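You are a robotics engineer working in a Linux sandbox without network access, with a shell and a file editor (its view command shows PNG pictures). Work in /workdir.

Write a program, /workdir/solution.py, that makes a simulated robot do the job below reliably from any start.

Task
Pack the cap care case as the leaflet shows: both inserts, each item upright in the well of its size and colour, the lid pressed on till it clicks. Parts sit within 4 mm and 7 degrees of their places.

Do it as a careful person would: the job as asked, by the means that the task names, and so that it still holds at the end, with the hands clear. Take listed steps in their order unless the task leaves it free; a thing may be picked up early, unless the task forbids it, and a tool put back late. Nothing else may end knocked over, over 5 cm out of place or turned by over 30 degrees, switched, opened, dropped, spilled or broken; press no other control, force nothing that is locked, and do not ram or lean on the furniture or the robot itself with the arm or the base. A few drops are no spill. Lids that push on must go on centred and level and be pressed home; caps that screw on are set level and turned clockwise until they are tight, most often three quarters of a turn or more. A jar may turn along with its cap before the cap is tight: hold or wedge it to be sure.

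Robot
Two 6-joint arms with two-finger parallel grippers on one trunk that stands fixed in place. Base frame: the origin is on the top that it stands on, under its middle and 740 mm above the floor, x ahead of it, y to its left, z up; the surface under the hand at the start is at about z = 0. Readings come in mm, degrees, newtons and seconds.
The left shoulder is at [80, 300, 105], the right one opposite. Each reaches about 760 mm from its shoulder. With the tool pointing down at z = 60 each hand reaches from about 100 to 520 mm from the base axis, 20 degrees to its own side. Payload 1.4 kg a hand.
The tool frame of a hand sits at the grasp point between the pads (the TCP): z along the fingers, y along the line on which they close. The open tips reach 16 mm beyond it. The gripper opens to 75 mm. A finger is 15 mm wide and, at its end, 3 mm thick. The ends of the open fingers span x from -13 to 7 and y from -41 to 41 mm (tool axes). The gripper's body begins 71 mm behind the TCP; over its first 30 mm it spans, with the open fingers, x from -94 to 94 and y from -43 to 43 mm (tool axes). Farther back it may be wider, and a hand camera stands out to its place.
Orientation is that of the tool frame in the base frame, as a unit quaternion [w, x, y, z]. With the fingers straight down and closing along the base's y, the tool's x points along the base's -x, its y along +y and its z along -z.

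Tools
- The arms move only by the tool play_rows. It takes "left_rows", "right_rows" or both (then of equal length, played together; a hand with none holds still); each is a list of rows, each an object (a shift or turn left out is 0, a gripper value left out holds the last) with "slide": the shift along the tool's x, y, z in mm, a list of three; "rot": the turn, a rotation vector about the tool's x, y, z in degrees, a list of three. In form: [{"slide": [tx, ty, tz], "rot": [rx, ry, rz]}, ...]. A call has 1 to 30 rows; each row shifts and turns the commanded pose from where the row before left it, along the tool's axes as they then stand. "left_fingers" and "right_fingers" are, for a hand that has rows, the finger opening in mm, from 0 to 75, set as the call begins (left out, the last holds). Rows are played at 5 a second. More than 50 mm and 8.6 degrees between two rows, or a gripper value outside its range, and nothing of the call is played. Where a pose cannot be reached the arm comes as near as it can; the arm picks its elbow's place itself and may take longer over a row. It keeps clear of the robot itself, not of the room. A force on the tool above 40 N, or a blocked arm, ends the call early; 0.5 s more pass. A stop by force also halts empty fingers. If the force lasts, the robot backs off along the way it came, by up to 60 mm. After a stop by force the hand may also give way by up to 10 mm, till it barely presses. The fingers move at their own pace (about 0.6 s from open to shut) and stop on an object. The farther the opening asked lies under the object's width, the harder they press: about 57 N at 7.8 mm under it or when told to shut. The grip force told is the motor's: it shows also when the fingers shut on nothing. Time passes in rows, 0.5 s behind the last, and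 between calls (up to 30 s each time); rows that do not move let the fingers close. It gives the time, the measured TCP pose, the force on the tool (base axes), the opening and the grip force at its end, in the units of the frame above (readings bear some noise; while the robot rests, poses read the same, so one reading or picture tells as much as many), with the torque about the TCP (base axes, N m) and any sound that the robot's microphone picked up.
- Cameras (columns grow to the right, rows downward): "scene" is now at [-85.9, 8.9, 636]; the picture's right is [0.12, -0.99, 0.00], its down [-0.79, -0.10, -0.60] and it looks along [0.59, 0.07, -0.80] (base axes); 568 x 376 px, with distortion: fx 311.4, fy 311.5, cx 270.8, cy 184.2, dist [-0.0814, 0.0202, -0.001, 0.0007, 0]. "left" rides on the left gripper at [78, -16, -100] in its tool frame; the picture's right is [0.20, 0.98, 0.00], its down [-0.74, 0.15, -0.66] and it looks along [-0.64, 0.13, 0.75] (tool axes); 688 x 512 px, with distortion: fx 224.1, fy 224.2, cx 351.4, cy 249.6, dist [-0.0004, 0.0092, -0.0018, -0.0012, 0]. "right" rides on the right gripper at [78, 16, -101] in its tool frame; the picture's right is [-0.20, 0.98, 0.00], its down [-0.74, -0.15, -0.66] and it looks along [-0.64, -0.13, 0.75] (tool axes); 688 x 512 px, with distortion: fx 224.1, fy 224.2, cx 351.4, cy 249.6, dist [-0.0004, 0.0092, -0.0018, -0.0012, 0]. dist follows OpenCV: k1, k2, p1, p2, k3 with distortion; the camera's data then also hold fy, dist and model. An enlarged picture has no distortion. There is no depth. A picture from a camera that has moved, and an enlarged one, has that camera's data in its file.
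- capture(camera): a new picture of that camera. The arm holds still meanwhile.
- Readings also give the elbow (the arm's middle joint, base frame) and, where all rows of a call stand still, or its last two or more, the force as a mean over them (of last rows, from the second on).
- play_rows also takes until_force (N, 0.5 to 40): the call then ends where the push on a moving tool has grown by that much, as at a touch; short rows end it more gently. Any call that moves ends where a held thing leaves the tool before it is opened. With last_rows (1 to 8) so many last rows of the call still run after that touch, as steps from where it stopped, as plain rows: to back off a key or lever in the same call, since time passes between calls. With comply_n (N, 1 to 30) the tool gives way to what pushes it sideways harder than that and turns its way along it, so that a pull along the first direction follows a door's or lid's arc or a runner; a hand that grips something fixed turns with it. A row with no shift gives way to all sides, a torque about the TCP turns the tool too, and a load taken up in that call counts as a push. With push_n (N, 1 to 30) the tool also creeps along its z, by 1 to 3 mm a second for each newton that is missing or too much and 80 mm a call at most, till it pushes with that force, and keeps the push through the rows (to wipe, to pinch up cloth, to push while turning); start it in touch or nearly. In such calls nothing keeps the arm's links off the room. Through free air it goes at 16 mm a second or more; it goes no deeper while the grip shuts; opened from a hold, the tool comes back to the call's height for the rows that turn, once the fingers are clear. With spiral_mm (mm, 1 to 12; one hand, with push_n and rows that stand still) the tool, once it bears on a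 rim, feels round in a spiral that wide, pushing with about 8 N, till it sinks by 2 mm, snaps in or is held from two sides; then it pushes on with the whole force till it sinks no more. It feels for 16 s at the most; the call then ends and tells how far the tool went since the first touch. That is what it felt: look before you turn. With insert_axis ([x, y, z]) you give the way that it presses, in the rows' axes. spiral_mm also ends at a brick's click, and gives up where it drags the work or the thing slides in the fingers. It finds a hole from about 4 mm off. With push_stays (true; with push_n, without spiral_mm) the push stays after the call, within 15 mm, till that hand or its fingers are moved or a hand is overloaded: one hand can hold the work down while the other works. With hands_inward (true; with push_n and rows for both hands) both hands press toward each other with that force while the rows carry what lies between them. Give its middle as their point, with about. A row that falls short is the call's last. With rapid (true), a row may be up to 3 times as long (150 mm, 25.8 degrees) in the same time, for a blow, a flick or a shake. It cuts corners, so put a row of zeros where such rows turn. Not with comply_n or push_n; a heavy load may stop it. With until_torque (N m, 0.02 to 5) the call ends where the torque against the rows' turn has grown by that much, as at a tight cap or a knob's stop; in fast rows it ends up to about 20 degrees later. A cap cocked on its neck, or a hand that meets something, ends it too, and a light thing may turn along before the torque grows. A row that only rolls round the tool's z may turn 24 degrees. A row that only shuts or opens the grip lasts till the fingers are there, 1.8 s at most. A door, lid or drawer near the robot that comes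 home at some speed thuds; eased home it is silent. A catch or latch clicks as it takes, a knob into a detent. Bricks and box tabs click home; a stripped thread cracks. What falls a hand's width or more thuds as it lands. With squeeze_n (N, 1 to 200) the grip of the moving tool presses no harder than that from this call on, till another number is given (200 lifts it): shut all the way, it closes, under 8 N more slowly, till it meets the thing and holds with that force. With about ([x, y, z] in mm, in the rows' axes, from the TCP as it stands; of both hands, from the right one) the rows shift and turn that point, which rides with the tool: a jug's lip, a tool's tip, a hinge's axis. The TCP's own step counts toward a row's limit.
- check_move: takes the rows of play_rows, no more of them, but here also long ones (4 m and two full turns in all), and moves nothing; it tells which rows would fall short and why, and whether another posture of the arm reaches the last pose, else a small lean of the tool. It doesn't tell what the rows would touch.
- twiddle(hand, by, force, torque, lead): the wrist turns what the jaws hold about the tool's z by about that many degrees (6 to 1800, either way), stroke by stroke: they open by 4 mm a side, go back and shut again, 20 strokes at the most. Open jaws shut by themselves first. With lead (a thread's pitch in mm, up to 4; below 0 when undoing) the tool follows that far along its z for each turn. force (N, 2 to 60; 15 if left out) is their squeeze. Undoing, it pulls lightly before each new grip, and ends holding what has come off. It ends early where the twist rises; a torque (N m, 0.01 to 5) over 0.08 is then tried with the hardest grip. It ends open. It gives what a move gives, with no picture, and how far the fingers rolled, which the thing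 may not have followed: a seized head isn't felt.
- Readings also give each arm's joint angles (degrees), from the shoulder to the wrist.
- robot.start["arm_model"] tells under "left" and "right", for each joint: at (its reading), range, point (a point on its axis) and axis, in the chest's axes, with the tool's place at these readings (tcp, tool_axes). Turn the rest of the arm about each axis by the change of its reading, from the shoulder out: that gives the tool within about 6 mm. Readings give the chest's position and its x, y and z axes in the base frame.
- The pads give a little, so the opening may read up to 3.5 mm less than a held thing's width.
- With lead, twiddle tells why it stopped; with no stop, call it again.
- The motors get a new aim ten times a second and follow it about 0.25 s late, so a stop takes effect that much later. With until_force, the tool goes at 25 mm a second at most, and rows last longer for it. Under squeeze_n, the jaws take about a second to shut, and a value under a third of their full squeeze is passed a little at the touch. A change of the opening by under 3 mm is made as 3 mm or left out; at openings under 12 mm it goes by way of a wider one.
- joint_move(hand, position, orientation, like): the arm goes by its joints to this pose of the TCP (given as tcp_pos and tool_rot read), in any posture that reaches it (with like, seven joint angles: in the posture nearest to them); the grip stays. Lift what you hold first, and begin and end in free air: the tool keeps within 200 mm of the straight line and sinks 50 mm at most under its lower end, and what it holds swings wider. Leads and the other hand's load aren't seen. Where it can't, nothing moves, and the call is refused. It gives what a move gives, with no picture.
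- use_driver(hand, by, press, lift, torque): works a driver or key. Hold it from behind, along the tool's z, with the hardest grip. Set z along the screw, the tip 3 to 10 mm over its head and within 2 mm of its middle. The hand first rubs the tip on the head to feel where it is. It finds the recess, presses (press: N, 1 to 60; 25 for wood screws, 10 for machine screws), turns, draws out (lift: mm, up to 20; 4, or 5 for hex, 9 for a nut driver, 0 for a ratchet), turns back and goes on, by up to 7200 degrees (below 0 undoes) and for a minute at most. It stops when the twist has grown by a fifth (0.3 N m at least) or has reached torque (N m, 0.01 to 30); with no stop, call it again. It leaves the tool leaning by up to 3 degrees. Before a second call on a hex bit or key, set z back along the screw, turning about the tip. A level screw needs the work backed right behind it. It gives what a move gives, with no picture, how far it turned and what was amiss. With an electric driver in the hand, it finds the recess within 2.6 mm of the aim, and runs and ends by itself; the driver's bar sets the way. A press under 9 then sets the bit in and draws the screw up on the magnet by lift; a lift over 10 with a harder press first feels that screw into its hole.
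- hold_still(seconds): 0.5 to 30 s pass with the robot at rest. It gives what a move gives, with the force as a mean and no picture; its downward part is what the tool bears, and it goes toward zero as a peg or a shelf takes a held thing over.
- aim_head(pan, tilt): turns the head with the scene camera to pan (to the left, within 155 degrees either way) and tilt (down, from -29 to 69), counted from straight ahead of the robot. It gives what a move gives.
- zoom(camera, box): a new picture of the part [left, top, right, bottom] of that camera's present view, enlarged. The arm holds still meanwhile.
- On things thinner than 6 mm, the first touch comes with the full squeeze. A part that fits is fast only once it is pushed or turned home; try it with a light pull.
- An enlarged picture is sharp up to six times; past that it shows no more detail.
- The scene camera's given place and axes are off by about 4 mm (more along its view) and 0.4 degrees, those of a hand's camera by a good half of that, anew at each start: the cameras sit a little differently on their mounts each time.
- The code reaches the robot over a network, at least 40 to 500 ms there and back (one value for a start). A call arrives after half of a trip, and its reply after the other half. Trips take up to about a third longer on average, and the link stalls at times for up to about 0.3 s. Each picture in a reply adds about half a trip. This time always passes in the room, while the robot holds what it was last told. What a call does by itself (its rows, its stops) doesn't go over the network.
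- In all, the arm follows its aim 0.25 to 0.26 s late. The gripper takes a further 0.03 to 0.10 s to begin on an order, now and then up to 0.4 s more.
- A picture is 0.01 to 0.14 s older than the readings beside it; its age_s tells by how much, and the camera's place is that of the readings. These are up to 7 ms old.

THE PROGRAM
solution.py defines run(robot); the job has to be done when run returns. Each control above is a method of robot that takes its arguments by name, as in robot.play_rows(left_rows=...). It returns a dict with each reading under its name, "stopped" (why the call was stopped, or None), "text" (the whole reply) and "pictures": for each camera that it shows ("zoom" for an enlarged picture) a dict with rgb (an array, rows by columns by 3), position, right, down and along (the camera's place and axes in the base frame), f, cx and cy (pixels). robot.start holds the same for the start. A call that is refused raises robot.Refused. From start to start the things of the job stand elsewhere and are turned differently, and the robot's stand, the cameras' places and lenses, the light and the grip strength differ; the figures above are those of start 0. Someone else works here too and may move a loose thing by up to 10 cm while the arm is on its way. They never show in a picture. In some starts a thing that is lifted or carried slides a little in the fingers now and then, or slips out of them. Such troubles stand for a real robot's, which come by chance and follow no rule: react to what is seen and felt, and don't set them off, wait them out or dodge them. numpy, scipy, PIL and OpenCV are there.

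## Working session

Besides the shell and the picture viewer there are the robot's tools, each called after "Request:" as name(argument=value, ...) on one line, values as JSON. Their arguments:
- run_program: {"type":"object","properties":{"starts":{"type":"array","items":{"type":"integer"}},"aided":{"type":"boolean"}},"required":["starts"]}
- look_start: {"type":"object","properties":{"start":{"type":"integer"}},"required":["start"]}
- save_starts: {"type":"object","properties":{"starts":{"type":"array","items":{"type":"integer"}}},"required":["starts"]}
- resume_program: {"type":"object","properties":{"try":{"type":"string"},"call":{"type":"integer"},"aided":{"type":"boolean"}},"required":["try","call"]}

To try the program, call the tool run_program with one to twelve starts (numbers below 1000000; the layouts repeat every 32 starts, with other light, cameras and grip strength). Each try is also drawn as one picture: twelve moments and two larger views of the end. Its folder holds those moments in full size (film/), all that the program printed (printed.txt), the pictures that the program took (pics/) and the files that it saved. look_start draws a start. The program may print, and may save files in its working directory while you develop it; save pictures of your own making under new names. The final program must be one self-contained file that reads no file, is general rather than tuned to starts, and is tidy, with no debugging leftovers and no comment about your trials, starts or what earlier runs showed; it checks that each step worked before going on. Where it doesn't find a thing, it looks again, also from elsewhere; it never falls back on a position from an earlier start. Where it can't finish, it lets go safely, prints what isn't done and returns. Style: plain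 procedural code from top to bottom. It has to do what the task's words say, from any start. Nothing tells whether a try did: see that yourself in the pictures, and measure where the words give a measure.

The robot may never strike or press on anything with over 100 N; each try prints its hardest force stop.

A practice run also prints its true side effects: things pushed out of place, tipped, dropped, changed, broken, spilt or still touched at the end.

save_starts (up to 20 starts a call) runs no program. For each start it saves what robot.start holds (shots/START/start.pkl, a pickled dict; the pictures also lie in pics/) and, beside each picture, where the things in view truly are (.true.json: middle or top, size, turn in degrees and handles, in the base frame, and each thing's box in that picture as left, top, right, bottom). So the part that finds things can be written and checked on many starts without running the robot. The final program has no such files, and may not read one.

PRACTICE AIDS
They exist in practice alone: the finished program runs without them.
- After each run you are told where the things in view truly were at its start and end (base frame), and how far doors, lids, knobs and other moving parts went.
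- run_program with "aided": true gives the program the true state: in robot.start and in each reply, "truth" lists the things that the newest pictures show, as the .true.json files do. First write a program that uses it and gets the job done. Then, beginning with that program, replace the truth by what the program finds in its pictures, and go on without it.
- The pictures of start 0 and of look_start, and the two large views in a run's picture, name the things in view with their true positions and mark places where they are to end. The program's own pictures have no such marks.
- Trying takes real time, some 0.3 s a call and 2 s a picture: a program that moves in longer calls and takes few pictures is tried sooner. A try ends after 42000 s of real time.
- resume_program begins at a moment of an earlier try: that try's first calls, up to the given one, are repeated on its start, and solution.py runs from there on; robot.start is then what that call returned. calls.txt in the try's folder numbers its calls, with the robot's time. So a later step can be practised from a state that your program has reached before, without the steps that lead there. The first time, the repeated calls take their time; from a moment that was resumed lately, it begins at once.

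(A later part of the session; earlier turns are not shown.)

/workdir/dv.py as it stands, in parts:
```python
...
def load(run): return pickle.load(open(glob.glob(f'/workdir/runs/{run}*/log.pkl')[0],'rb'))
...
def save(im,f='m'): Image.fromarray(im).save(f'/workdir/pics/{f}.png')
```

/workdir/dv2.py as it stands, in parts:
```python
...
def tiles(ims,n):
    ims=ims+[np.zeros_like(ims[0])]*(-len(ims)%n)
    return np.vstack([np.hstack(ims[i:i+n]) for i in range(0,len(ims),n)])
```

```bash
cd /workdir; cat src/60_move.py src/65_plan.py src/70_survey.py src/80_handle.py
```

```text
# ---------------------------------------------------------------- moving


def take_reply(job, reply):
    job.reply = reply
    for hand in HANDS:
        note_joints(job, hand, tool_read(reply, hand))
        job.openings[hand] = reply[hand + '_opening']


def play(job, hand, aims, **options):
    """Command the tool through these poses; false if the robot stopped on the way or fell short.

    job.aims keeps the commanded axes, in which rows count, and the place that the tool has truly got to.
    """
    if 'fingers' in options:
        options[hand + '_fingers'] = float(np.clip(options.pop('fingers'), 0, 75))
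    for first in range(0, len(aims), 30):
        rows, last = [], job.aims[hand]
        for aim in aims[first:first + 30]:
            step = step_of(inverse(last) @ aim).round(1)
            rows.append(dict(slide=step[:3].tolist(), rot=step[3:].tolist()))
            last = last @ nudge(step)
        take_reply(job, job.robot.play_rows(**{hand + '_rows': rows}, **options))
        miss = step_of(inverse(last) @ tool_read(job.reply, hand))
        job.aims[hand] = last @ nudge(np.r_[miss[:3], miss[3:] * (0.2 if norm(miss[3:]) < 3 else 1)])
        if job.reply['stopped'] or norm(miss[:3]) > 25 or norm(miss[3:]) > 10:
            return False
    return True


def glide(job, hand, tools, pace, **options):
    """Take the tool in straight lines through these true poses, by so many mm a row."""
    aims, read = [job.aims[hand]], tool_of(hand, job.joints[hand])
    for goal in tool_of(hand, joints_for(job, hand, np.reshape(tools, (-1, 4, 4)))):
        step = step_of(inverse(read) @ goal)
        count = int(max(norm(step[:3]) / pace, norm(step[3:]) / 4)) + 1
        aims += list(aims[-1] @ nudge(np.outer(np.arange(1, count + 1) / count, step)))
        read = goal
    return play(job, hand, aims[1:], **options)


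def follow(job, hand, waypoints, **options):
    """Go by the joints through these joint angles, slowing down at each."""
    aims, last = [], joints_of(hand, job.aims[hand])
    for joints in waypoints:
        count = len(joint_line(hand, last, joints)) + 2
        shares = np.cumsum(np.r_[0.35, 0.7, np.ones(max(count - 3, 0)), 0.7, 0.25])
        aims += list(tool_of(hand, last + np.outer(shares / shares[-1], joints - last)))
        last = joints
    return play(job, hand, aims, **options)


def held_balls(job, hand, opening):
    for name in job.frames:
        if job.parents[name] == hand:
            return loaded_balls(hand, opening, name, inverse(where(job, name)) @ true_tool(job, hand)), [name]
    return hand_balls(hand, opening), []


def travel(job, hand, goal, **options):
    """Take an arm along a free way to these joint angles, with the other one parked."""
    other = other_hand(hand)
    if np.abs(job.joints[other] - PARK).max() > 6 and np.abs(goal - PARK).max() > 0 and not travel(job, other, PARK):
        return False
    balls, held = held_balls(job, hand, max(job.openings[hand], options.get('fingers', 0)))
    way = route(job, hand, job.joints[hand], goal, balls, obstacles(job, hand, held))
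    return way is not None and follow(job, hand, way, **options)


# ---------------------------------------------------------------- choosing grips

TIP = 11.0
TILTS = (-30, -15, 0, 8, 16, 24, 31, 38, 44, 50)
BACK_OFF = pose([0, 0, -55])
NEVER = 1e3


def grips_of(name):
    """Tool poses in a thing's axes, by turn that leaves the thing alike and by kind; each kind's width and cost."""
    shape = SHAPES[name]
    if name in BAYS:
        holds = [(yaw, INSERT_TOP, 0, 12, 0.0) for yaw in (90, 270)] + [(yaw, INSERT_TOP, 0, 32, 0.8) for yaw in (0, 180)]
    elif name == 'case lid':
        holds = [(0, LID_TOP, shift, 20, abs(shift) / 15) for shift in (0, -15, 15)]
    elif shape['b']:
        holds = [(90, INSERT_TOP, 0, 2 * shape['a'], 0.0), (0, INSERT_TOP, 0, 2 * shape['b'], 0.8)]
    elif ITEMS[name][6] == 'bottle':
        holds = [(0, 30, 0, 30, 0.0), (0, 55, 0, 20.6, 0.8)]
    else:
        holds = [(0, max(INSERT_TOP, shape['height'] - 32), 0, 2 * shape['a'], 0.0)]
    kinds, widths, costs = [], [], []
    for (yaw, level, shift, width, cost), tilt in itertools.product(holds, TILTS):
        turn = grip_turn(yaw, tilt)
        kinds.append(pose([shift, 0, level + 3.5 - (FINGER_POINTS @ turn[2]).min()], turn))
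        widths.append(width)
        costs.append(cost + ((tilt - 5) / 35) ** 2)
    turns = standing(0, 0, np.arange(0, 360, shape['period'] or 15))
    return SimpleNamespace(poses=turns[:, None] @ np.array(kinds), widths=np.array(widths), costs=np.array(costs))


def rise_of(job, name, frame, solids):
    """How far a thing has to go straight up from this pose to be free of what stands round it."""
    body, rises = body_balls(name), np.array([22.0, 33, 43, 55, 67, 79, 97])
    gaps = gaps_of(carry(pose(np.outer(rises, UP)) @ frame, body[:, :3]), body[:, 3], solids, 11.5)
    return rises[np.argmax(gaps - rises / 200)]


def strain(job, hand, tools, rise):
    """The joint angles at tool poses, on the way back from them and above them, and how awkward these are."""
    joints = joints_for(job, hand, np.array([tools, tools @ BACK_OFF / 2 + tools / 2, tools @ BACK_OFF, lifted(tools, rise)]))
    spare = workable(hand, joints).min(0)
    costs = np.maximum(12 - spare, 0) / 5 + (joints[0, ..., 5] / 110) ** 2 + ((joints[0, ..., 4] - 90) / 50) ** 2
    return joints, np.where((spare > 2) & (np.abs(tools[..., 2, 1]) < 0.2), costs, NEVER)


def station(job, hand, name, grips, frame, kinds=True):
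    """What it costs to take a thing, or to let it go, at this pose: for each kind of grip, at its best turn."""
    solids = obstacles(job, hand, [name])
    itself = [bounded(moved_planes(frame, planes)) for planes in SHAPES[name]['solids']]
    rise, tools = rise_of(job, name, frame, solids), frame @ grips.poses
    joints, costs = strain(job, hand, tools, rise)
    costs = np.where(kinds, costs, NEVER)
    for width in set(grips.widths):
        for stage in range(4):
            pick = (costs < NEVER) & (grips.widths == width)
            if pick.any():
                balls = hand_balls(hand, width + 13 * (stage < 3))
                costs[pick] += NEVER * (clearance(job, hand, joints[stage, pick], balls, solids + itself * (stage < 3)) < 1.5)
        pick = (costs < NEVER) & (grips.widths == width)
        if pick.any():
            room = clearance(job, hand, joints_for(job, hand, lifted(tools[pick], 6)), hand_balls(hand, width + 13), solids)
            costs[pick] += np.maximum(9.5 - room, 0) / 3
    return SimpleNamespace(hand=hand, frame=frame, rise=rise, costs=costs.min(0), turns=costs.argmin(0))


def place_of(name):
    """What a thing is to end on, and its pose there."""
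    if name in ITEMS:
        return ITEMS[name][0], standing(*ITEMS[name][1:3])
    return 'care case', standing(BAYS[name], 0, 0, CASE_FLOOR) if name in BAYS else standing(0, 0, 0, LID_SEAT)


def best_leg(job, name, grips, pairs, parent):
    """The cheapest way to carry a thing between a pair of stations for which a route is found."""
    options = [(grips.costs[kind] + take.costs[kind] + put.costs[kind], kind, take, put)
               for take, put in pairs for kind in range(len(grips.costs))]
    for cost, kind, take, put in sorted(options, key=lambda option: option[0])[:4]:
        if cost >= NEVER:
            break
        hand, grip, width = take.hand, grips.poses[take.turns[kind], kind], grips.widths[kind]
        target = put.frame @ grips.poses[put.turns[kind], kind] @ inverse(grip)
        ends = joints_for(job, hand, np.array([lifted(take.frame, take.rise), lifted(target, put.rise)]) @ grip)
        if route(job, hand, *ends, loaded_balls(hand, width, name, grip), obstacles(job, hand, [name])) is not None:
            return SimpleNamespace(name=name, hand=hand, grip=grip, width=width, lift=take.rise, rise=put.rise, parent=parent,
                                   target=inverse(where(job, parent)) @ target, cost=cost)
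    return None


def free_places(job, name):
    """Upright poses on the bare table with room round the thing, and how much room."""
    shape, grid = SHAPES[name], table_grid(10)
    size = int(min(shape['a'], shape['b'] or shape['a']) / 5) + 3
    clean = cv2.erode(np.float32(job.bare > -0.5), np.ones((size, size), np.uint8), borderValue=0) > 0
    x, y, _ = grid[::3, ::3][clean[::3, ::3]].T
    yaws = np.arange(0, shape['period'] or 1, 15 if name in LARGE else 30)
    frames = standing(x[:, None], y[:, None], yaws).reshape(-1, 4, 4)
    frames = frames[np.minimum(*[norm(frames[:, :3, 3] - arm_base(hand)) for hand in HANDS]) < 600]
    solids = obstacles(job, 'left', [name]) + [bounded(box) for box in TURRETS]
    case = moved_planes(where(job, 'care case'), box_planes((-153, -98, 0), (153, 98, CASE_TOP)))
    solids = [bounded(np.where(planes[:, 2:3] ** 2 > 0.99, [0, 0, 0, 200] + planes * [1, 1, 1, 0], planes)) if centre[2] < 100 else (planes, centre, half)
              for planes, centre, half in solids + [bounded(case)]]
    outline = np.vstack([contour(shape['a'] * part, shape['b'] * part, 14)[0] for part in ((1, 0.7, 0.4, 0.1) if name in LARGE else (1,))])
    room = gaps_of(carry(frames, outline + 10 * UP), 0.0, solids, 60.0)
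    return frames[room > 8], room[room > 8]


def plan(job, name):
    """The next leg of a thing's way to its place: straight there if it can be, else to where it can be taken anew."""
    grips, (parent, local) = grips_of(name), place_of(name)
    takes = [station(job, hand, name, grips, where(job, name)) for hand in HANDS]
    puts = [station(job, hand, name, grips, where(job, parent) @ local) for hand in HANDS]
    leg = best_leg(job, name, grips, zip(takes, puts), parent)
    if leg or min(min(end.costs.min() for end in ends) for ends in (takes, puts)) >= NEVER:
        return leg
    frames, room = free_places(job, name)
    hopes = []
    for ends in (takes, puts):
        hope = np.full(len(frames), NEVER)
        for end in ends:
            kinds = np.argsort(end.costs + grips.costs)[:min(8, (end.costs < NEVER).sum())]
            if len(kinds):
                costs = strain(job, end.hand, frames[:, None, None] @ grips.poses[::1 + len(grips.poses) // 12, kinds], 18)[1].min(1)
                hope = np.minimum(hope, (costs + end.costs[kinds] + grips.costs[kinds]).min(1))
        hopes.append(hope)
    hope = hopes[0] + hopes[1] + 20 / room
    for _ in range(25):
        if not len(hope) or hope.min() >= NEVER:
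            break
        frame = frames[np.argmin(hope)]
        hope[(norm(frames[:, :3, 3] - frame[:3, 3]) < 45) & (np.abs(wrap(yaw_of(frames) - yaw_of(frame))) < 20)] = NEVER
        if any(station(job, put.hand, name, grips, frame, put.costs < NEVER).costs.min() < NEVER for put in puts):
            pairs = [(take, station(job, take.hand, name, grips, frame, take.costs < NEVER)) for take in takes]
            leg = best_leg(job, name, grips, pairs, None)
            if leg:
                return leg
    return None


# ---------------------------------------------------------------- the first look round

PENS = [name for name in ITEMS if ITEMS[name][6] == 'pen']
LARGE = ['care case', 'case lid', 'grey insert', 'green insert', 'leaflet']
SMALL = sorted(ITEMS, key=lambda name: name == 'black fabric pen')
IN_RACK = lifted(np.eye(4), 4.0)
ASIDE = np.array([0.0, 15, 40, 80, 90, 0])
OVERLOOKS = np.array([[0.0, -22, 96, 86, 90, 0], [45, -22, 96, 86, 100, -40]])
SURE = 0.52


def sweep(job, pans):
    """Views of the table from the head: for each pan, a far and a near one."""
    lens, views = job.lenses['scene'], []
    for pan in pans:
        job.robot.aim_head(pan=pan, tilt=58)
        views += [enlarge(job, 'scene', [lens['cx'], lens['cy'] + shift * lens['f']], 620 / lens['f']) for shift in (-0.22, 0.22)]
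        if abs(pan) < 30:
            views.append(look_all(job, 'scene'))
    return views


def spot(job, views, names):
    """Find those of the named things whose place is not known."""
    for name in [name for name in names if name not in job.frames]:
        pens = [where(job, pen)[:3, 3] for pen in PENS if pen in job.frames]
        near = np.mean(pens, 0) if name == 'black fabric pen' and pens else None
        chosen = [view for view in views if ('dist' in view) == (name == 'care case') or view['camera'] in HANDS]
        found = find(job, chosen, name, [IN_RACK if name in PENS else np.eye(4)], near, 130)
        if found and found[0][0] > SURE:
            settle(job, name, found[0][1])
    if 'pen rack' not in job.frames and all(pen in job.frames for pen in PENS):
        places = np.array([where(job, pen)[:2, 3] for pen in PENS])
        along = np.linalg.svd(places - places.mean(0))[2][0]
        settle(job, 'pen rack', standing(*places.mean(0), np.degrees(np.arctan2(along[1], along[0]))))


def survey(job):
    """Park the arms, find everything, and learn how the cameras and the arms are off. Gives what was not found."""
    for hand in HANDS:
        joints = job.joints[hand]
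        follow(job, hand, [np.array([joints[0], -10, 72, 80, 90, joints[5]]), np.array([0, -25, 80, 70, 90, 0]), PARK])
    views = sweep(job, (66, 22, -22, -66))
    spot(job, views, LARGE)
    find_walls(job, views)
    spot(job, views, SMALL)
    for hand, side in HANDS.items():
        if any(name not in job.frames for name in LARGE + SMALL) and travel(job, hand, ASIDE):
            more = sweep(job, (-85 * side, -55 * side, -20 * side))
            spot(job, more, LARGE + SMALL)
            views += more
    for hand in HANDS:
        if np.abs(job.joints[hand] - PARK).max() > 6:
            travel(job, hand, PARK)
    for name in LARGE[:4]:
        if name in job.frames:
            views.append(look(job, 'scene', carry(where(job, name), [SHAPES[name]['middle']])[0], SHAPES[name]['extent']))
    for view in views:
        if 'dist' not in view:
            observe(job, view, SMALL + LARGE[:4] + ['pen rack'])
    find_walls(job, views)
    job.bare = wood_map(job, views, table_grid(10))
    for hand in HANDS:
        for joints in OVERLOOKS:
            if travel(job, hand, joints):
                views.append(look_all(job, hand))
                if observe(job, views[-1], SMALL + LARGE[:4], 0.58):
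                    spot(job, views[-1:], LARGE + SMALL)
    if 'care case' in job.frames and label_side(job, views) < 0:
        turn_round(job, 'care case')
    return [name for name in LARGE[:4] + SMALL if name not in job.frames]


# ---------------------------------------------------------------- picking up and putting down

SQUEEZE = 25.0


def work_fingers(job, hand, opening, **options):
    return play(job, hand, [job.aims[hand]], fingers=opening, **options)


def close_look(job, camera, name):
    shape = SHAPES[name]
    return look(job, camera, carry(where(job, name), [shape['middle']])[0], shape['extent'] + 15)


def check(job, view, name, loose=0.0, least=0.45):
    """Refine what is believed of a thing, which may have been displaced by loose; false if the view doesn't show it."""
    fit = measure(job, view, name)
    if np.any(loose) and not (fit and fit['quality'] > 0.7):
        fit = max(fit, measure(job, view, name, loose), key=lambda fit: fit['quality'] if fit else 0)
    if not fit or fit['quality'] < least:
        note(job, 'check failed', name, fit and round(fit['quality'], 2))
        return False
    surprise = learn(job, view, name, fit, loose)
    note(job, 'check', view['camera'], name, f"q {fit['quality']:.2f} share {fit['share']:.2f} surprise {surprise:.0f}")
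    return True


def upright(job, name):
    frame = where(job, name)
    return standing(frame[0, 3], frame[1, 3], yaw_of(frame), frame[2, 3])


def centre_on(job, hand, name):
    """The fingers hold a thing in their middle: that tells how the hand's camera is seated."""
    slots = np.r_[np.arange(STATES)[SLOTS[hand]][22:], np.arange(STATES)[SLOTS[name]]]
    trials = job.errors[slots] + 0.01 * np.eye(13, 12, -1)
    held = job.mounts[hand] @ nudge(trials[:, :6]) @ job.frames[name] @ nudge(trials[:, 6:])
    offsets = carry(held, [inverse(held[0])[2, 3] * UP])[:, 0, 1]
    slope = np.zeros((1, STATES))
    slope[0, slots] = (offsets[1:] - offsets[0]) / 0.01
    note(job, 'off centre', offsets[0].round(2))
    insist(job, slope, -offsets[:1], [0.4])


def take(job, leg):
    hand, name = leg.hand, leg.name
    if not travel(job, hand, joints_for(job, hand, where(job, name) @ leg.grip @ BACK_OFF), fingers=leg.width + 13):
        return False
    for back in (20, 0):
        if not check(job, close_look(job, hand, name), name, doubt_of(where(job, name), 4, 4)):
            return False
        if not glide(job, hand, where(job, name) @ leg.grip @ pose(-back * UP), 7):
            return False
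    note(job, 'at grip', step_of(inverse(where(job, name) @ leg.grip) @ true_tool(job, hand)))
    work_fingers(job, hand, 0, squeeze_n=200 if name in LARGE else SQUEEZE)
    note(job, 'opening', job.openings[hand], 'of', leg.width, job.reply[hand + '_finger_force'])
    if abs(job.openings[hand] - leg.width + 1.5) > 4:
        return False
    loosen(job, name, doubt_of(where(job, name), 1.5, 2, 0.2, 0.5))
    check(job, close_look(job, hand, name), name, doubt_of(where(job, name), 3, 3))
    hand_over(job, name, hand)
    centre_on(job, hand, name)
    loosen(job, name, np.diag([0.2, 0.2, 0.2, 0.5, 0.5, 0.5]) ** 2)
    return glide(job, hand, lifted(true_tool(job, hand), leg.lift), 6)


def put(job, leg):
    hand, name = leg.hand, leg.name
    slip = np.diag([3, 3, 3, 4, 4, 4]) ** 2

    def tool_for(height):
        return lifted(where(job, leg.parent) @ leg.target, height) @ inverse(where(job, name)) @ true_tool(job, hand)

    def miss():
        return step_of(inverse(where(job, leg.parent) @ leg.target) @ where(job, name))

    def aim():
        check(job, close_look(job, hand, name), name, slip)
        if leg.parent:
            check(job, close_look(job, hand, leg.parent), leg.parent, doubt_of(where(job, leg.parent), 2, 1), 0.3)
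        note(job, 'miss', miss())

    if not travel(job, hand, joints_for(job, hand, tool_for(leg.rise))):
        return False
    rim = {'care case': CASE_TOP - leg.target[2, 3], None: 0}.get(leg.parent, INSERT_TOP)
    aim()
    glide(job, hand, tool_for(rim + 5), 3)
    for attempt in range(5):
        for _ in range(6):
            aim()
            if abs(miss()[:2]).max() < 0.5 and abs(miss()[5]) * np.radians(SHAPES[name]['b']) < 0.4:
                break
            glide(job, hand, [tool_for(rim + 10), tool_for(rim + 5)], 3)
        glide(job, hand, tool_for(-2), 2.5, until_force=10)
        note(job, 'down', miss(), job.reply['stopped'] and 'stopped', job.reply[hand + '_ft_force'])
        if miss()[2] < 5:
            break
        glide(job, hand, [tool_for(rim + 10), tool_for(rim + 5)], 3)
    else:
        return False
    hand_over(job, name, leg.parent)
    loosen(job, name, np.diag([0.7, 0.7, 1.5, 1, 1, 1]) ** 2)
    work_fingers(job, hand, leg.width + 7)
    glide(job, hand, true_tool(job, hand) @ BACK_OFF, 8)
    return check(job, close_look(job, hand, name), name, slip)
```

```bash
cd /workdir; cat spy.py e12.py rp.py h8.py mp.py mont.py; cat g6.py | head -120; ls runs | tail -20; ls /tmp/all.pkl
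```

```text
import pickle,time,traceback,os,glob
np.set_printoptions(precision=1,suppress=True,linewidth=170)
class Spy:
    """dev only: logs every call"""
    def __init__(s,robot,n=0): s.r=robot;s.n=n;s.start=robot.start;s.Refused=robot.Refused;s.log=[('start',{},robot.start)];s.truth={t['name']:t for t in robot.start.get('truth',[])}
    def __getattr__(s,k):
        def f(**kw):
            s.n+=1
            r=getattr(s.r,k)(**kw);s.log.append((k,kw,r))
            for t in r.get('truth',[]): s.truth[t['name']]=t
            return r
        return f
def tpose(t): return standing(t['centre'][0],t['centre'][1],t['yaw'],t['foot_top_z'][0])
def jobstate(job): return {k:v for k,v in vars(job).items() if k!='robot'}
def snap(job):
    st=jobstate(job);st['reply']={k:v for k,v in st['reply'].items() if k!='pictures'}
    pickle.dump((st,job.robot.truth),open(f'snap{job.robot.n}.pkl','wb'))
def begin(robot):
    """fresh job, or the one saved at the call that this run resumes from"""
    if robot.start.get('time_s',1)==0:
        return new_job(Spy(robot)),False
    d,n=open('/workdir/resume.txt').read().split()
    st,T=pickle.load(open(f'/workdir/runs/{d}/snap{n}.pkl','rb'))
    spy=Spy(robot,int(n));spy.truth.update(T)
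    return SimpleNamespace(robot=spy,**st),True
def finish(job):
    pickle.dump(job.robot.log,open('log.pkl','wb'));pickle.dump((jobstate(job),job.robot.truth),open('job.pkl','wb'))
def note(job,*a): print(f'  [{job.robot.n}]',*a)
def run(robot):
    job,res=begin(robot)
    try:
        if not res: survey(job);snap(job);print('snap',job.robot.n)
        for name in ['green insert','sweatband tape','suede eraser','teal fabric pen']:
            leg=plan(job,name);print(name,leg.hand,leg.width,leg.cost,leg.parent)
            ok=take(job,leg) and put(job,leg)
            print(ok,job.robot.truth[name],where(job,name)[:3,3])
            if not ok: break
            snap(job)
    finally: finish(job)
from dv2 import *
import os
def rundir(s,run=None): return sorted(glob.glob(f'/workdir/runs/{run or "*"}_start{s}'))[-1]
class Replay:
    def __init__(s,d): s.log=pickle.load(open(d+'/log.pkl','rb'));s.start=s.log[0][2];s.i=1;s.Refused=Exception
    def __getattr__(s,k):
        def f(**kw):
            assert s.log[s.i][0]==k,(s.i,k,s.log[s.i][0]);s.i+=1;return s.log[s.i-1][2]
        return f
def loadjob(d):
    st,T=pickle.load(open(d+'/job.pkl','rb'));return SimpleNamespace(robot=None,**st),T
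from rp import *
ORDER=['green insert','grey insert']+[n for n in ITEMS if n!='lint refill' and n not in PENS]+['lint refill']+PENS+['case lid']
def tiltof(G): return float(np.degrees(np.arctan2(-G[2,0],-G[2,2])))
def sim(s,verbose=False):
    job,T=loadjob(rundir(s));out=[];t0=time.time()
    if -job.walls[0][3,3]<600: job.walls[0][3,3]=-740
    for n in ORDER:
        for hop in range(3):
            t=time.time();leg=plan(job,n)
            if leg is None:
                g=grips_of(n);p,l=place_of(n)
                ok=[[int((station(job,h,n,g,f).costs<NEVER).sum()) for h in HANDS] for f in (where(job,n),where(job,p)@l)]
                out.append(f'FAIL {n} {ok} at {where(job,n)[:2,3].round()} {yaw_of(where(job,n)):.0f}');believe(job,n,where(job,p)@l,np.eye(6),p);break
            if verbose: print(n,leg.hand,'tilt',round(tiltof(leg.grip)),'w',leg.width,'cost',round(leg.cost,1),leg.parent,leg.lift,leg.rise,round(time.time()-t,1))
            elif leg.parent is None or leg.cost>5: out.append(f'{n[:9]}:{"relay" if leg.parent is None else ""} t{tiltof(leg.grip):.0f} c{leg.cost:.1f}')
            believe(job,n,where(job,leg.parent)@leg.target,np.eye(6),leg.parent)
            if leg.parent: break
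        job.packed.append(n)
    print(s,s%32,f'{time.time()-t0:.0f}s',' | '.join(out),flush=True)
if __name__=='__main__':
    for s in sys.argv[1:]: sim(int(s),len(sys.argv)==2)
from rp import *
def draw(job,k=0.42,extra=(),title=''):
    W,H=int(1650*k),int(800*k);im=np.full((H,W,3),235,np.uint8)
    P=lambda p:np.int32(np.round(np.c_[(780-p[:,1])*k,(760-p[:,0])*k]))
    g=table_grid(10).reshape(-1,3)
    for p in P(g[(job.bare<-0.5).ravel()]): cv2.circle(im,tuple(map(int,p)),1,(200,200,200),-1)
    for n in job.frames:
        sh=SHAPES[n];a,b=sh['a'],sh['b']
        pts=contour(a,0,3)[0] if b==0 else np.array([[a,b,0],[-a,b,0],[-a,-b,0],[a,-b,0]],float)
        if n=='leaflet': pts=np.array([[-23.5,-110,0],[125,-110,0],[125,310,0],[-23.5,310,0]],float)
        col=COLOURS[ITEMS[n][5]] if n in ITEMS else COLOURS[sh['patch'][3]] if sh['patch'] else (150,100,50)
        f=where(job,n)
        cv2.polylines(im,[P(carry(f,pts))],True,(0,0,0),1)
        if n not in('case lid','leaflet'): cv2.fillPoly(im,[P(carry(f,pts))],col)
        if n in LARGE[:4]: cv2.polylines(im,[P(carry(f,[[0,0,0],[0,-b,0]]))],False,(255,0,0),1)
    for h in HANDS: cv2.circle(im,tuple(map(int,P(arm_base(h)[None])[0])),int(40*k),(0,0,0),-1)
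    for pts in extra: cv2.polylines(im,[P(pts)],True,(255,0,255),1)
    cv2.polylines(im,[P(np.array([[0,job.walls[1][1,3],0],[-job.walls[0][3,3],job.walls[1][1,3],0],[-job.walls[0][3,3],800,0]]))],False,(0,0,0),2)
    cv2.putText(im,title,(5,H-8),0,.6,(0,0,0),1)
    return im
if __name__=='__main__':
    cv2.imwrite('pics/m.png',tiles([draw(loadjob(rundir(int(s),'01[567]'))[0],title=f'{s} ({int(s)%32})') for s in sys.argv[1:]],2)[...,::-1])
import sys
from PIL import Image, ImageDraw
def mont(files,out,cols=3,scale=1.0,label=True):
    ims=[Image.open(f).convert('RGB') for f in files]
    w=int(max(i.size[0] for i in ims)*scale);h=int(max(i.size[1] for i in ims)*scale)
    rows=(len(ims)+cols-1)//cols
    W=Image.new('RGB',(w*min(cols,len(ims)),h*rows))
    for k,(im,f) in enumerate(zip(ims,files)):
        im=im.resize((int(im.size[0]*scale),int(im.size[1]*scale)),Image.LANCZOS)
        if label: ImageDraw.Draw(im).text((3,3),'/'.join(f.split('/')[-3:]),fill=(255,0,0))
        W.paste(im,((k%cols)*w,(k//cols)*h))
    W.save(out)
if __name__=='__main__':
    mont(sys.argv[4:],sys.argv[1],int(sys.argv[2]),float(sys.argv[3]))
from g4 import *
ALL=pickle.load(open('/tmp/all.pkl','rb'))
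def lsq2(names,keys,sp=(.4,.4,.25,.08,.08,.3),its=6):
    O=[o for o in ALL if o[1] in names];S=np.diag(sp)**2;seen={i:o[4] for i,o in enumerate(O)}
    for it in range(its):
        H=np.eye(len(keys))*.3;g=np.zeros(len(keys));sup=[]
        for n in names: build(n)
        for i,(s,n,rgb,v,sn,prior,bl) in enumerate(O):
            v.setdefault('tones',{})
            f=locate(v,n,seen[i],S*4,bl);seen[i]=f['seen'];m=f['marks'];sup.append(f['support']);J=[]
            for k in keys:
                D[k]+=.01;build(n);m2=features(v,SHAPES[n],f['start'],bl);D[k]-=.01
                pos={i:p for i,p in zip(m2['index'],m2['places'])}
                J.append([((pos.get(i,p)-p)@nn)/.01 for i,p,nn in zip(m['index'],m['places'],m['normals'])])
            build(n);J=np.array(J).T;J[np.abs(J)>30]=0
            A=f['slope'][:,:6];W=f['weight'];Si=np.linalg.inv(S);P=np.linalg.inv(A.T@(A*W[:,None])+Si)
            b=A.T@(W*f['shift'])-Si@step_of(inverse(prior)@f['start'])
            C=J.T@(A*W[:,None]);H+=J.T@(J*W[:,None])-C@P@C.T;g+=J.T@(W*f['shift'])-C@P@b
        d=np.linalg.solve(H,g)
        for k,x in zip(keys,d): D[k]+=x
    print({k:f'{D[k]:.2f}+-{s:.2f}' for k,s in zip(keys,np.sqrt(np.diag(np.linalg.inv(H))))},np.round(np.mean(sup),2))
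if __name__=='__main__':
    lsq2(['grey insert'],['ins_z','ins_a','ins_b','ins_sx','ins_sy','g_in','g_out'])
    lsq2(['green insert'],['ins_z','ins_a','ins_b','ins_sx','ins_sy','g_in','g_out'])
    lsq2(['care case'],['lip_a','lip_b','base_a','base_b','base_z','floor','div','div_z'])
    lsq2(['case lid'],['lid_a','lid_b','lid_z','h_a','h_b','h_rho'])
    lsq2([n for n in ITEMS if 'bottle' in n],['bot_h','cap_r','sh_z','lab0','lab1','bot_r'])
    lsq2([n for n in ITEMS if 'jar' in n],['jar_h','jar_r','jar_rho','jar_w0','jar_w1','jar_w2'])
    lsq2([n for n in ITEMS if 'pen' in n],['pen_r','pen_z','pen_rho'])
    # colours
    from collections import defaultdict
    C=defaultdict(list);inv={tuple(np.round(tone(k),4)):k for k in COLOURS}
    for s,n,rgb,v,sn,prior,bl in ALL:
        v.setdefault('tones',{});m=features(v,SHAPES[n],sn,bl);sp=m['spots'];t=probe(blurred(v,.8),pixels(v,carry(sn,sp[:,:3])))
        key=[(inv[tuple(np.round(r[6:],4))],r[5]>.5) for r in sp]
        for k in set(key): C[(ITEMS[n][6] if n in ITEMS else n,*k)].append(np.median(t[[kk==k for kk in key]],0))
    for k in sorted(C,key=lambda k:(k[1],k[0],k[2])):
        a=np.array(C[k]);print(k[1],k[0],'top' if k[2] else 'side',len(a),np.round(np.exp(a.mean(0))-20),'light sd %.2f'%a.mean(1).std(),'hue sd %.2f'%norm((a-a.mean(1,keepdims=True)).std(0)))
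016_start53
017_start54
017_start55
017_start56
017_start57
017_start58
017_start59
017_start60
017_start61
017_start62
017_start63
018_start32
019_start32
020_start32
021_start32
022_start32
023_start32
024_start32
025_start32
026_start32
/tmp/all.pkl
```

```bash
cd /workdir; cat g4.py dv2.py; ls runs/026_start32 runs/026_start32/pics | head -80; tail -60 runs/026_start32/printed.txt
```

```text
from g2 import *
def lsq(O,keys,its=6,spread=[1,1,1,.2,.2,.2]):
    for it in range(its):
        H=np.eye(len(keys))*.3;g=np.zeros(len(keys));sup=[]
        for n in {o[1] for o in O}: build(n)
        for o in O:
            sp=o[5] if len(o)>5 else spread
            f=o[3]=locate(o[2],o[1],o[3]['seen'],np.diag(sp)**2,o[4]);m=f['marks'];sup.append(f['support']);J=[]
            for k in keys:
                D[k]+=.01;build(o[1]);m2=features(o[2],SHAPES[o[1]],f['start'],o[4]);D[k]-=.01
                pos={i:p for i,p in zip(m2['index'],m2['places'])}
                J.append([((pos.get(i,p)-p)@nn)/.01 for i,p,nn in zip(m['index'],m['places'],m['normals'])])
            build(o[1]);J=np.array(J).T;J[np.abs(J)>30]=0
            A=f['slope'][:,:6];W=f['weight'];P=np.linalg.inv(A.T@(A*W[:,None])+np.diag(1/np.array(sp,float)**2))
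            C=J.T@(A*W[:,None]);H+=J.T@(J*W[:,None])-C@P@C.T;g+=J.T@(W*f['shift'])-C@P@(A.T@(W*f['shift']))
        d=np.linalg.solve(H,g)
        for k,x in zip(keys,d): D[k]+=x
    print({k:f'{D[k]:.2f}+-{s:.2f}' for k,s in zip(keys,np.sqrt(np.diag(np.linalg.inv(H))))},np.round(sup,2))
def more(run,name,keys,sp,first):
    L=dict(load(run));T={n:tpose(t) for n,t in L['truth'].items()};O=[]
    for k in keys:
        c=list(L[k]['pictures'].values())[0];cam='scene' if run=='009' else 'left'
        v=rawview(c,wood_gain(L['start']['pictures'][cam]['rgb']))
        f=locate(v,name,inverse(v['pose'])@T[name],np.diag(first)**2)
        if f: O.append([run,name,v,f,[],sp])
    return O
if __name__=='__main__':
    D.update(lip_a=149,lip_b=94,in_a=148,in_b=93,base_z=17,floor=3,div=1.5,div_z=15);build('care case')
    O=gather(['care case'])+more('009','care case',['z care case','case0','case1','case2','case3'],[1,1,2,.15,.15,.2],[6,6,.5,.1,.1,1])
    lsq(O,['lip_a','lip_b','base_z','floor','div','div_z'],spread=[1,1,2,.15,.15,.2])
    save(tiles([overlay(v,[f],1.3) for s,n,v,f,*b in O][1:5],2),'m2')
from dv import load,gain,save,grid
import sol,pickle,glob,sys,time
from sol import *
np.set_printoptions(precision=2,suppress=True,linewidth=170)
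def rawview(c,gains=None):
    v={k:c[k] for k in ('f','fy','cx','cy','dist') if k in c}
    v['rgb']=c['rgb'];v['pose']=pose(c['position'],np.array([c['right'],c['down'],c['along']]).T)
    if gains is None: gains=wood_gain(c['rgb'])
    v['image']=(c['rgb']*gains).astype(np.float32);v['smooth']=cv2.GaussianBlur(v['image'],(0,0),.7);v['tones']={}
    v['free']=np.zeros(c['rgb'].shape[:2],np.float32);v['free'][3:-3,3:-3]=1
    return v
def wood_gain(rgb):
    t=np.log(cv2.resize(rgb,None,fx=.25,fy=.25,interpolation=cv2.INTER_AREA).reshape(-1,3)+5.)
    warm=t[:,0]-t[:,2];k=(warm>.3)&(warm<1.1)&(np.abs(t[:,0]-t[:,1]-.38*warm)<.15)
    return np.array(COLOURS['wood'])/(np.exp(np.median(t[k],0))-5)
def tpose(t): return standing(t['centre'][0],t['centre'][1],t['yaw'],t['foot_top_z'][0])
def overlay(v,fits,s=2,box=None):
    im=cv2.resize(gain(v['rgb']),None,fx=s,fy=s,interpolation=cv2.INTER_CUBIC)
    for f in fits:
        if f is None: continue
        u=pixels(v,carry(f['seen'],f['marks']['points']));w=f['weight']/max(f['weight'].max(),1e-9)
        for p,k in zip(u,w): cv2.circle(im,tuple(int(x) for x in np.round(((p+.5)*s-.5)*8)),7,(0,255,255) if k>.15 else (255,0,255),-1,cv2.LINE_AA,3)
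    if box is not None: im=cv2.getRectSubPix(im,(int(box[2]),int(box[3])),(float(box[0]*s),float(box[1]*s)))
    return im
def tiles(ims,n):
    ims=ims+[np.zeros_like(ims[0])]*(-len(ims)%n)
    return np.vstack([np.hstack(ims[i:i+n]) for i in range(0,len(ims),n)])
runs/026_start32:
calls.txt
film
film.png
job.pkl
log.pkl
pics
printed.txt
snap101.pkl
snap70.pkl
solution.py

runs/026_start32/pics:
042_right.json
042_right.png
044_zoom.json
044_zoom.png
047_zoom.json
047_zoom.png
050_zoom.json
050_zoom.png
054_zoom.json
054_zoom.png
055_zoom.json
055_zoom.png
057_zoom.json
057_zoom.png
058_zoom.json
058_zoom.png
060_zoom.json
060_zoom.png
061_zoom.json
061_zoom.png
064_zoom.json
064_zoom.png
065_zoom.json
065_zoom.png
067_zoom.json
067_zoom.png
068_zoom.json
068_zoom.png
070_zoom.json
070_zoom.png
071_zoom.json
071_zoom.png
074_zoom.json
074_zoom.png
075_zoom.json
075_zoom.png
078_zoom.json
078_zoom.png
079_zoom.json
079_zoom.png
084_zoom.json
084_zoom.png
088_zoom.json
088_zoom.png
091_zoom.json
091_zoom.png
094_zoom.json
094_zoom.png
098_zoom.json
098_zoom.png
099_zoom.json
099_zoom.png
101_zoom.json
101_zoom.png
102_zoom.json
102_zoom.png
104_zoom.json
104_zoom.png
105_zoom.json
105_zoom.png
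107_zoom.json
107_zoom.png
108_zoom.json
108_zoom.png
111_zoom.json
111_zoom.png
112_zoom.json
  [43] check right green insert q 0.82 share 0.78 surprise 0
  [44] check right care case q 0.76 share 0.15 surprise 3
  [44] miss [ 4.9  2.3 44.7 -0.9 -0.9  0.1]
  [46] check right green insert q 0.81 share 0.78 surprise 0
  [47] check right care case q 0.77 share 0.16 surprise 1
  [47] miss [-0.1  0.7 29.2 -0.3 -0.5  0. ]
  [49] check right green insert q 0.81 share 0.78 surprise 0
  [50] check right care case q 0.79 share 0.15 surprise 0
  [50] miss [ 0.5  0.4 34.1  0.4  0.1 -0. ]
  [52] check right green insert q 0.81 share 0.78 surprise 0
  [53] check right care case q 0.78 share 0.15 surprise 0
  [53] miss [ 0.8 -0.5 35.9  0.2 -0.   0. ]
  [55] check right green insert q 0.82 share 0.78 surprise 0
  [56] check right care case q 0.78 share 0.15 surprise 2
  [56] miss [-1.6  0.9 38.3  0.2  0.3 -0.1]
  [58] check right green insert q 0.81 share 0.78 surprise 0
  [59] check right care case q 0.78 share 0.16 surprise 0
  [59] miss [-0.1 -0.7 33.  -0.1 -0.2 -0.1]
  [61] check right green insert q 0.81 share 0.78 surprise 0
  [62] check right care case q 0.78 share 0.16 surprise 0
  [62] miss [-0.3 -0.3 34.1  0.1 -0.  -0. ]
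  [63] down [ 0.4 -0.4 21.5 -0.  -0.3 -0.2] stopped [-1.0, -1.9, -2.6]
  [65] check right green insert q 0.81 share 0.78 surprise 0
  [66] check right care case q 0.77 share 0.16 surprise 1
  [66] miss [-0.2 -0.3 32.6  0.2  0.3  0.2]
  [67] down [ 0.4  0.5  4.6  0.3 -0.   0.1] stopped [4.9, 7.6, 1.1]
  [70] check right green insert q 0.84 share 0.87 surprise 1
True {'name': 'green insert', 'centre': [348.0, 107.0, 27.0], 'size': [144.0, 184.0, 42.0], 'yaw': -90.0, 'tilt': 0, 'foot_top_z': [6.0, 48.0]} [347.4 106.1   6.6]
sweatband tape left 40 0.02782019977574065 green insert
  [73] check left sweatband tape q 0.66 share 1.00 surprise 6
  [75] check left sweatband tape q 0.62 share 1.00 surprise 2
  [76] at grip [-1.8 -0.6 -0.9 -0.2  0.1  0.1]
  [77] opening 39.2 of 40 21.2
  [78] check left sweatband tape q 0.59 share 0.85 surprise 1
  [78] off centre -0.0
  [81] check left sweatband tape q 0.46 share 0.86 surprise 12
  [82] check left green insert q 0.82 share 0.53 surprise 3
  [82] miss [-3.2 -0.4 36.2  0.2 -0.2 -0.2]
  [84] check left sweatband tape q 0.45 share 0.86 surprise 2
  [85] check left green insert q 0.81 share 0.52 surprise 1
  [85] miss [ 0.4 -1.  25.  -0.2 -0.2  0. ]
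  [87] check left sweatband tape q 0.47 share 0.86 surprise 1
  [88] check left green insert q 0.81 share 0.52 surprise 0
  [88] miss [ 0.6  0.1 25.  -0.   0.1  0.1]
  [90] check left sweatband tape q 0.46 share 0.85 surprise 0
  [91] check left green insert q 0.81 share 0.52 surprise 0
  [91] miss [ 0.5  0.3 25.  -0.   0.1  0. ]
  [93] check left sweatband tape q 0.45 share 0.85 surprise 0
  [94] check left green insert q 0.81 share 0.52 surprise 2
  [94] miss [ 0.5 -0.2 26.1 -0.1  0.1  0. ]
  [96] check left sweatband tape q 0.46 share 0.85 surprise 0
  [97] check left green insert q 0.81 share 0.52 surprise 1
  [97] miss [ 0.5 -0.3 25.1 -0.2  0.1  0. ]
  [98] down [-0.  -0.6  0.3 -0.3 -0.3 -0. ] None [0.6, -0.1, 1.9]
  [101] check left sweatband tape q 0.70 share 0.72 surprise 0
True {'name': 'sweatband tape', 'centre': [409.0, 107.0, 27.0], 'size': [40.0, 40.0, 42.0], 'yaw': 146.0, 'tilt': 0, 'foot_top_z': [6.0, 48.0]} [408.7 105.3   5.6]
suede eraser left 18 0.28301817630660125 green insert
  [103] check left suede eraser q 0.62 share 1.00 surprise 5
  [105] check failed suede eraser 0.4
False {'name': 'suede eraser', 'centre': [154.0, 67.0, 22.0], 'size': [18.0, 36.0, 44.0], 'yaw': -112.0, 'tilt': 0, 'foot_top_z': [0.0, 44.0]} [153.9  66.   -0. ]
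```

```bash
cd /workdir; cat dv.py g2.py; python3 - <<'E'
from dv import *
L=load('013')
print([k for k,v in L])
E
```

```text
import pickle,glob,numpy as np,cv2,json
from PIL import Image
from kin import *
np.set_printoptions(precision=2,suppress=True,linewidth=160)
def load(run): return pickle.load(open(glob.glob(f'/workdir/runs/{run}*/log.pkl')[0],'rb'))
def camR(c): return np.array([c['right'],c['down'],c['along']]).T
def project(c,P,pos=None,R=None):
    pos=c['position'] if pos is None else pos;R=camR(c) if R is None else R
    d=(np.asarray(P,float)-pos)@R;x=d[...,0]/d[...,2];y=d[...,1]/d[...,2]
    if 'dist' in c:
        k1,k2,p1,p2,_=c['dist'];r2=x*x+y*y;g=1+k1*r2+k2*r2*r2
        x,y=x*g+2*p1*x*y+p2*(r2+2*x*x),y*g+p1*(r2+2*y*y)+2*p2*x*y
    return np.stack([c['cx']+c['f']*x,c['cy']+c.get('fy',c['f'])*y],-1)
def rect(c,ctr,yaw,z,w,h,res=0.25,pos=None,R=None):
    u,v=np.meshgrid(np.arange(-w/2,w/2,res),np.arange(h/2,-h/2,-res))
    P=np.stack([u,v,0*u],-1)@rz(yaw).T+[ctr[0],ctr[1],z]
    m=project(c,P,pos,R).astype(np.float32)
    return cv2.remap(c['rgb'],m[...,0],m[...,1],cv2.INTER_CUBIC)
def grid(im,w,h,res,step=20):
    im=im.copy()
    for x in np.arange(-(w//2//step)*step,w/2,step):
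        i=int((x+w/2)/res);im[::4,i]=(255,255,0);cv2.putText(im,f'{x:.0f}',(i+2,12),0,.4,(255,255,255))
    for y in np.arange(-(h//2//step)*step,h/2,step):
        i=min(int((h/2-y)/res),len(im)-1);im[i,::4]=(255,255,0);cv2.putText(im,f'{y:.0f}',(2,i-2),0,.4,(255,255,255))
    return im
def gain(im,g=None):
    g=g or 235/np.percentile(im,99.5);return np.clip(im*float(g),0,255).astype(np.uint8)
def save(im,f='m'): Image.fromarray(im).save(f'/workdir/pics/{f}.png')
from dv2 import *
def build(n):
    if n in ITEMS: s=item_shape(*ITEMS[n][3:])
    elif n=='care case': s=case_shape()
    elif n=='case lid': s=lid_shape(); s['clear']=1
    elif n=='pen rack': s=rack_shape()
    else: s=insert_shape(n,'slate' if 'grey' in n else 'felt')
    s['edges'],s['spots']=np.vstack(s['edges']),np.vstack(s['spots']);SHAPES[n]=s
def world_blockers(T,v,skip):
    return [moved_planes(inverse(v['pose'])@P,pl) for n,P in T.items() if n!=skip and n!='case lid' for pl in SHAPES[n]['solids']]
def gather(names):
    OBS=[]
    for s in ['010_start31','010_start4','010_start13']:
        L=dict(load(s));T={n:tpose(t) for n,t in L['truth'].items()}
        a,b=T['red fabric pen'],T['teal fabric pen'];T['pen rack']=standing(*(a+b)[:2,3]/2,yaw_of(a))
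        g=wood_gain(L['start']['pictures']['scene']['rgb'])
        for n in names:
            v=rawview(L['z '+(n if n!='pen rack' else 'black fabric pen')]['pictures']['zoom'],g)
            f=locate(v,n,inverse(v['pose'])@T[n],np.diag([6,6,.5,.1,.1,1.])**2)
            if f is None: continue
            Tn={k:v['pose']@f['seen']@inverse(T[n])@P for k,P in T.items()}
            bl=[b for k,P in Tn.items() if k!=n and k!='case lid' and norm(P[:2,3]-Tn[n][:2,3])<260 for b in [moved_planes(inverse(v['pose'])@P,pl) for pl in SHAPES[k]['solids']]]
            OBS.append([s,n,v,f,bl])
    return OBS
def score(OBS,keep=False,sp=.25):
    for n in {o[1] for o in OBS}: build(n)
    t=0
    for o in OBS:
        f=locate(o[2],o[1],o[3]['seen'],np.diag([sp,sp,.02,.02,.02,.1])**2,o[4])
        w=f['marks']['weight'];sure=find_edges(o[2],f['marks'],2.)[1]
        t+=np.average(sure*(np.exp(-.5*(f['miss']/.5)**2)+np.exp(-.5*(f['miss']/1.3)**2))/2,weights=w)
        if keep:o[3]=f
    return t/len(OBS)
def descend(OBS,keys,steps=(1.5,.7,.3)):
    for st in steps:
        for rep in range(2):
            best=score(OBS,True);best=score(OBS,True)
            for k in keys:
                for d in (st,-st):
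                    moved=False
                    while True:
                        D[k]+=d;s=score(OBS) if D[k]>=0 else 0
                        if s>best+1e-4: best=s;moved=True
                        else: D[k]-=d;break
                    if moved:break
        print(st,round(best,3),{k:round(D[k],1) for k in keys},flush=True)
if __name__=='__main__':
    D.update(cap_r=10,cap_z=60,bot_r=15,lab0=22,lab1=48,sh_z=56,bot_h=75,jar_h=43,jar_w0=5,jar_w1=27,jar_w2=31)
    for names,keys in [(['proofer bottle','rinse bottle','wash bottle'],['bot_h','cap_r','cap_z','cap_rho','sh_z','sh_rho','lab0','lab1','bot_r']),
                       (['wax jar','paste jar','balm jar'],['jar_h','jar_r','jar_rho','jar_w0','jar_w1','jar_w2'])]:
        for n in names: build(n)
        O=gather(names);descend(O,keys);score(O,True)
        ims=[overlay(v,[f],3,(*pixels(v,carry(f['seen'],[[0,0,SHAPES[n]['height']/2]]))[0],300,460)) for s,n,v,f,b in O][:5]
        save(tiles(ims,5),'m' if 'bottle' in names[0] else 'm2')
['start', 'truth', 'wide45', 'wide-45', 'go1_75', 'g1_75', 'own75', 'go1_38', 'g1_38', 'own38', 'go1_10', 'g1_10', 'own10', 'go0_75', 'g0_75', 'go0_38', 'g0_38', 'go0_10', 'g0_10', 'cp0', 'c0', 'cp1', 'c1', 'cp2', 'c2', 'cp3', 'c3', 'cw3', 'cp4', 'c4', 'cw4', 'cp5', 'c5']
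```

```bash
cd /workdir; python3 - <<'E'
from dv2 import *
L=dict(load('013'))
ims=[]
for k in ['c0','c1','c2','c3','c4','c5']:
    c=list(L[k]['pictures'].values())[0]
    im=c['rgb'].astype(float)
    im=np.clip(255*(im/np.percentile(im,99.5))**0.55,0,255).astype(np.uint8)
    print(k,c['position'],c['f'])
    ims.append(im)
save(tiles(ims,3),'m')
print({k:v for k,v in L['truth']['care case'].items()})
E
```

```text
c0 [138.1 288.  216.6] 899.7
c1 [ 98.2 377.9 201.6] 908.3
c2 [139.  140.8 215.8] 899.2
c3 [268.8 287.5 199.1] 897.9
c4 [113.9 228.5 184. ] 897.3
c5 [ 50.5 141.7 182.9] 900.5
{'name': 'care case', 'centre': [235.0, 140.0, 16.0], 'size': [308.0, 198.0, 32.0], 'yaw': -90.0, 'tilt': 0, 'foot_top_z': [0.0, 32.0]}
```

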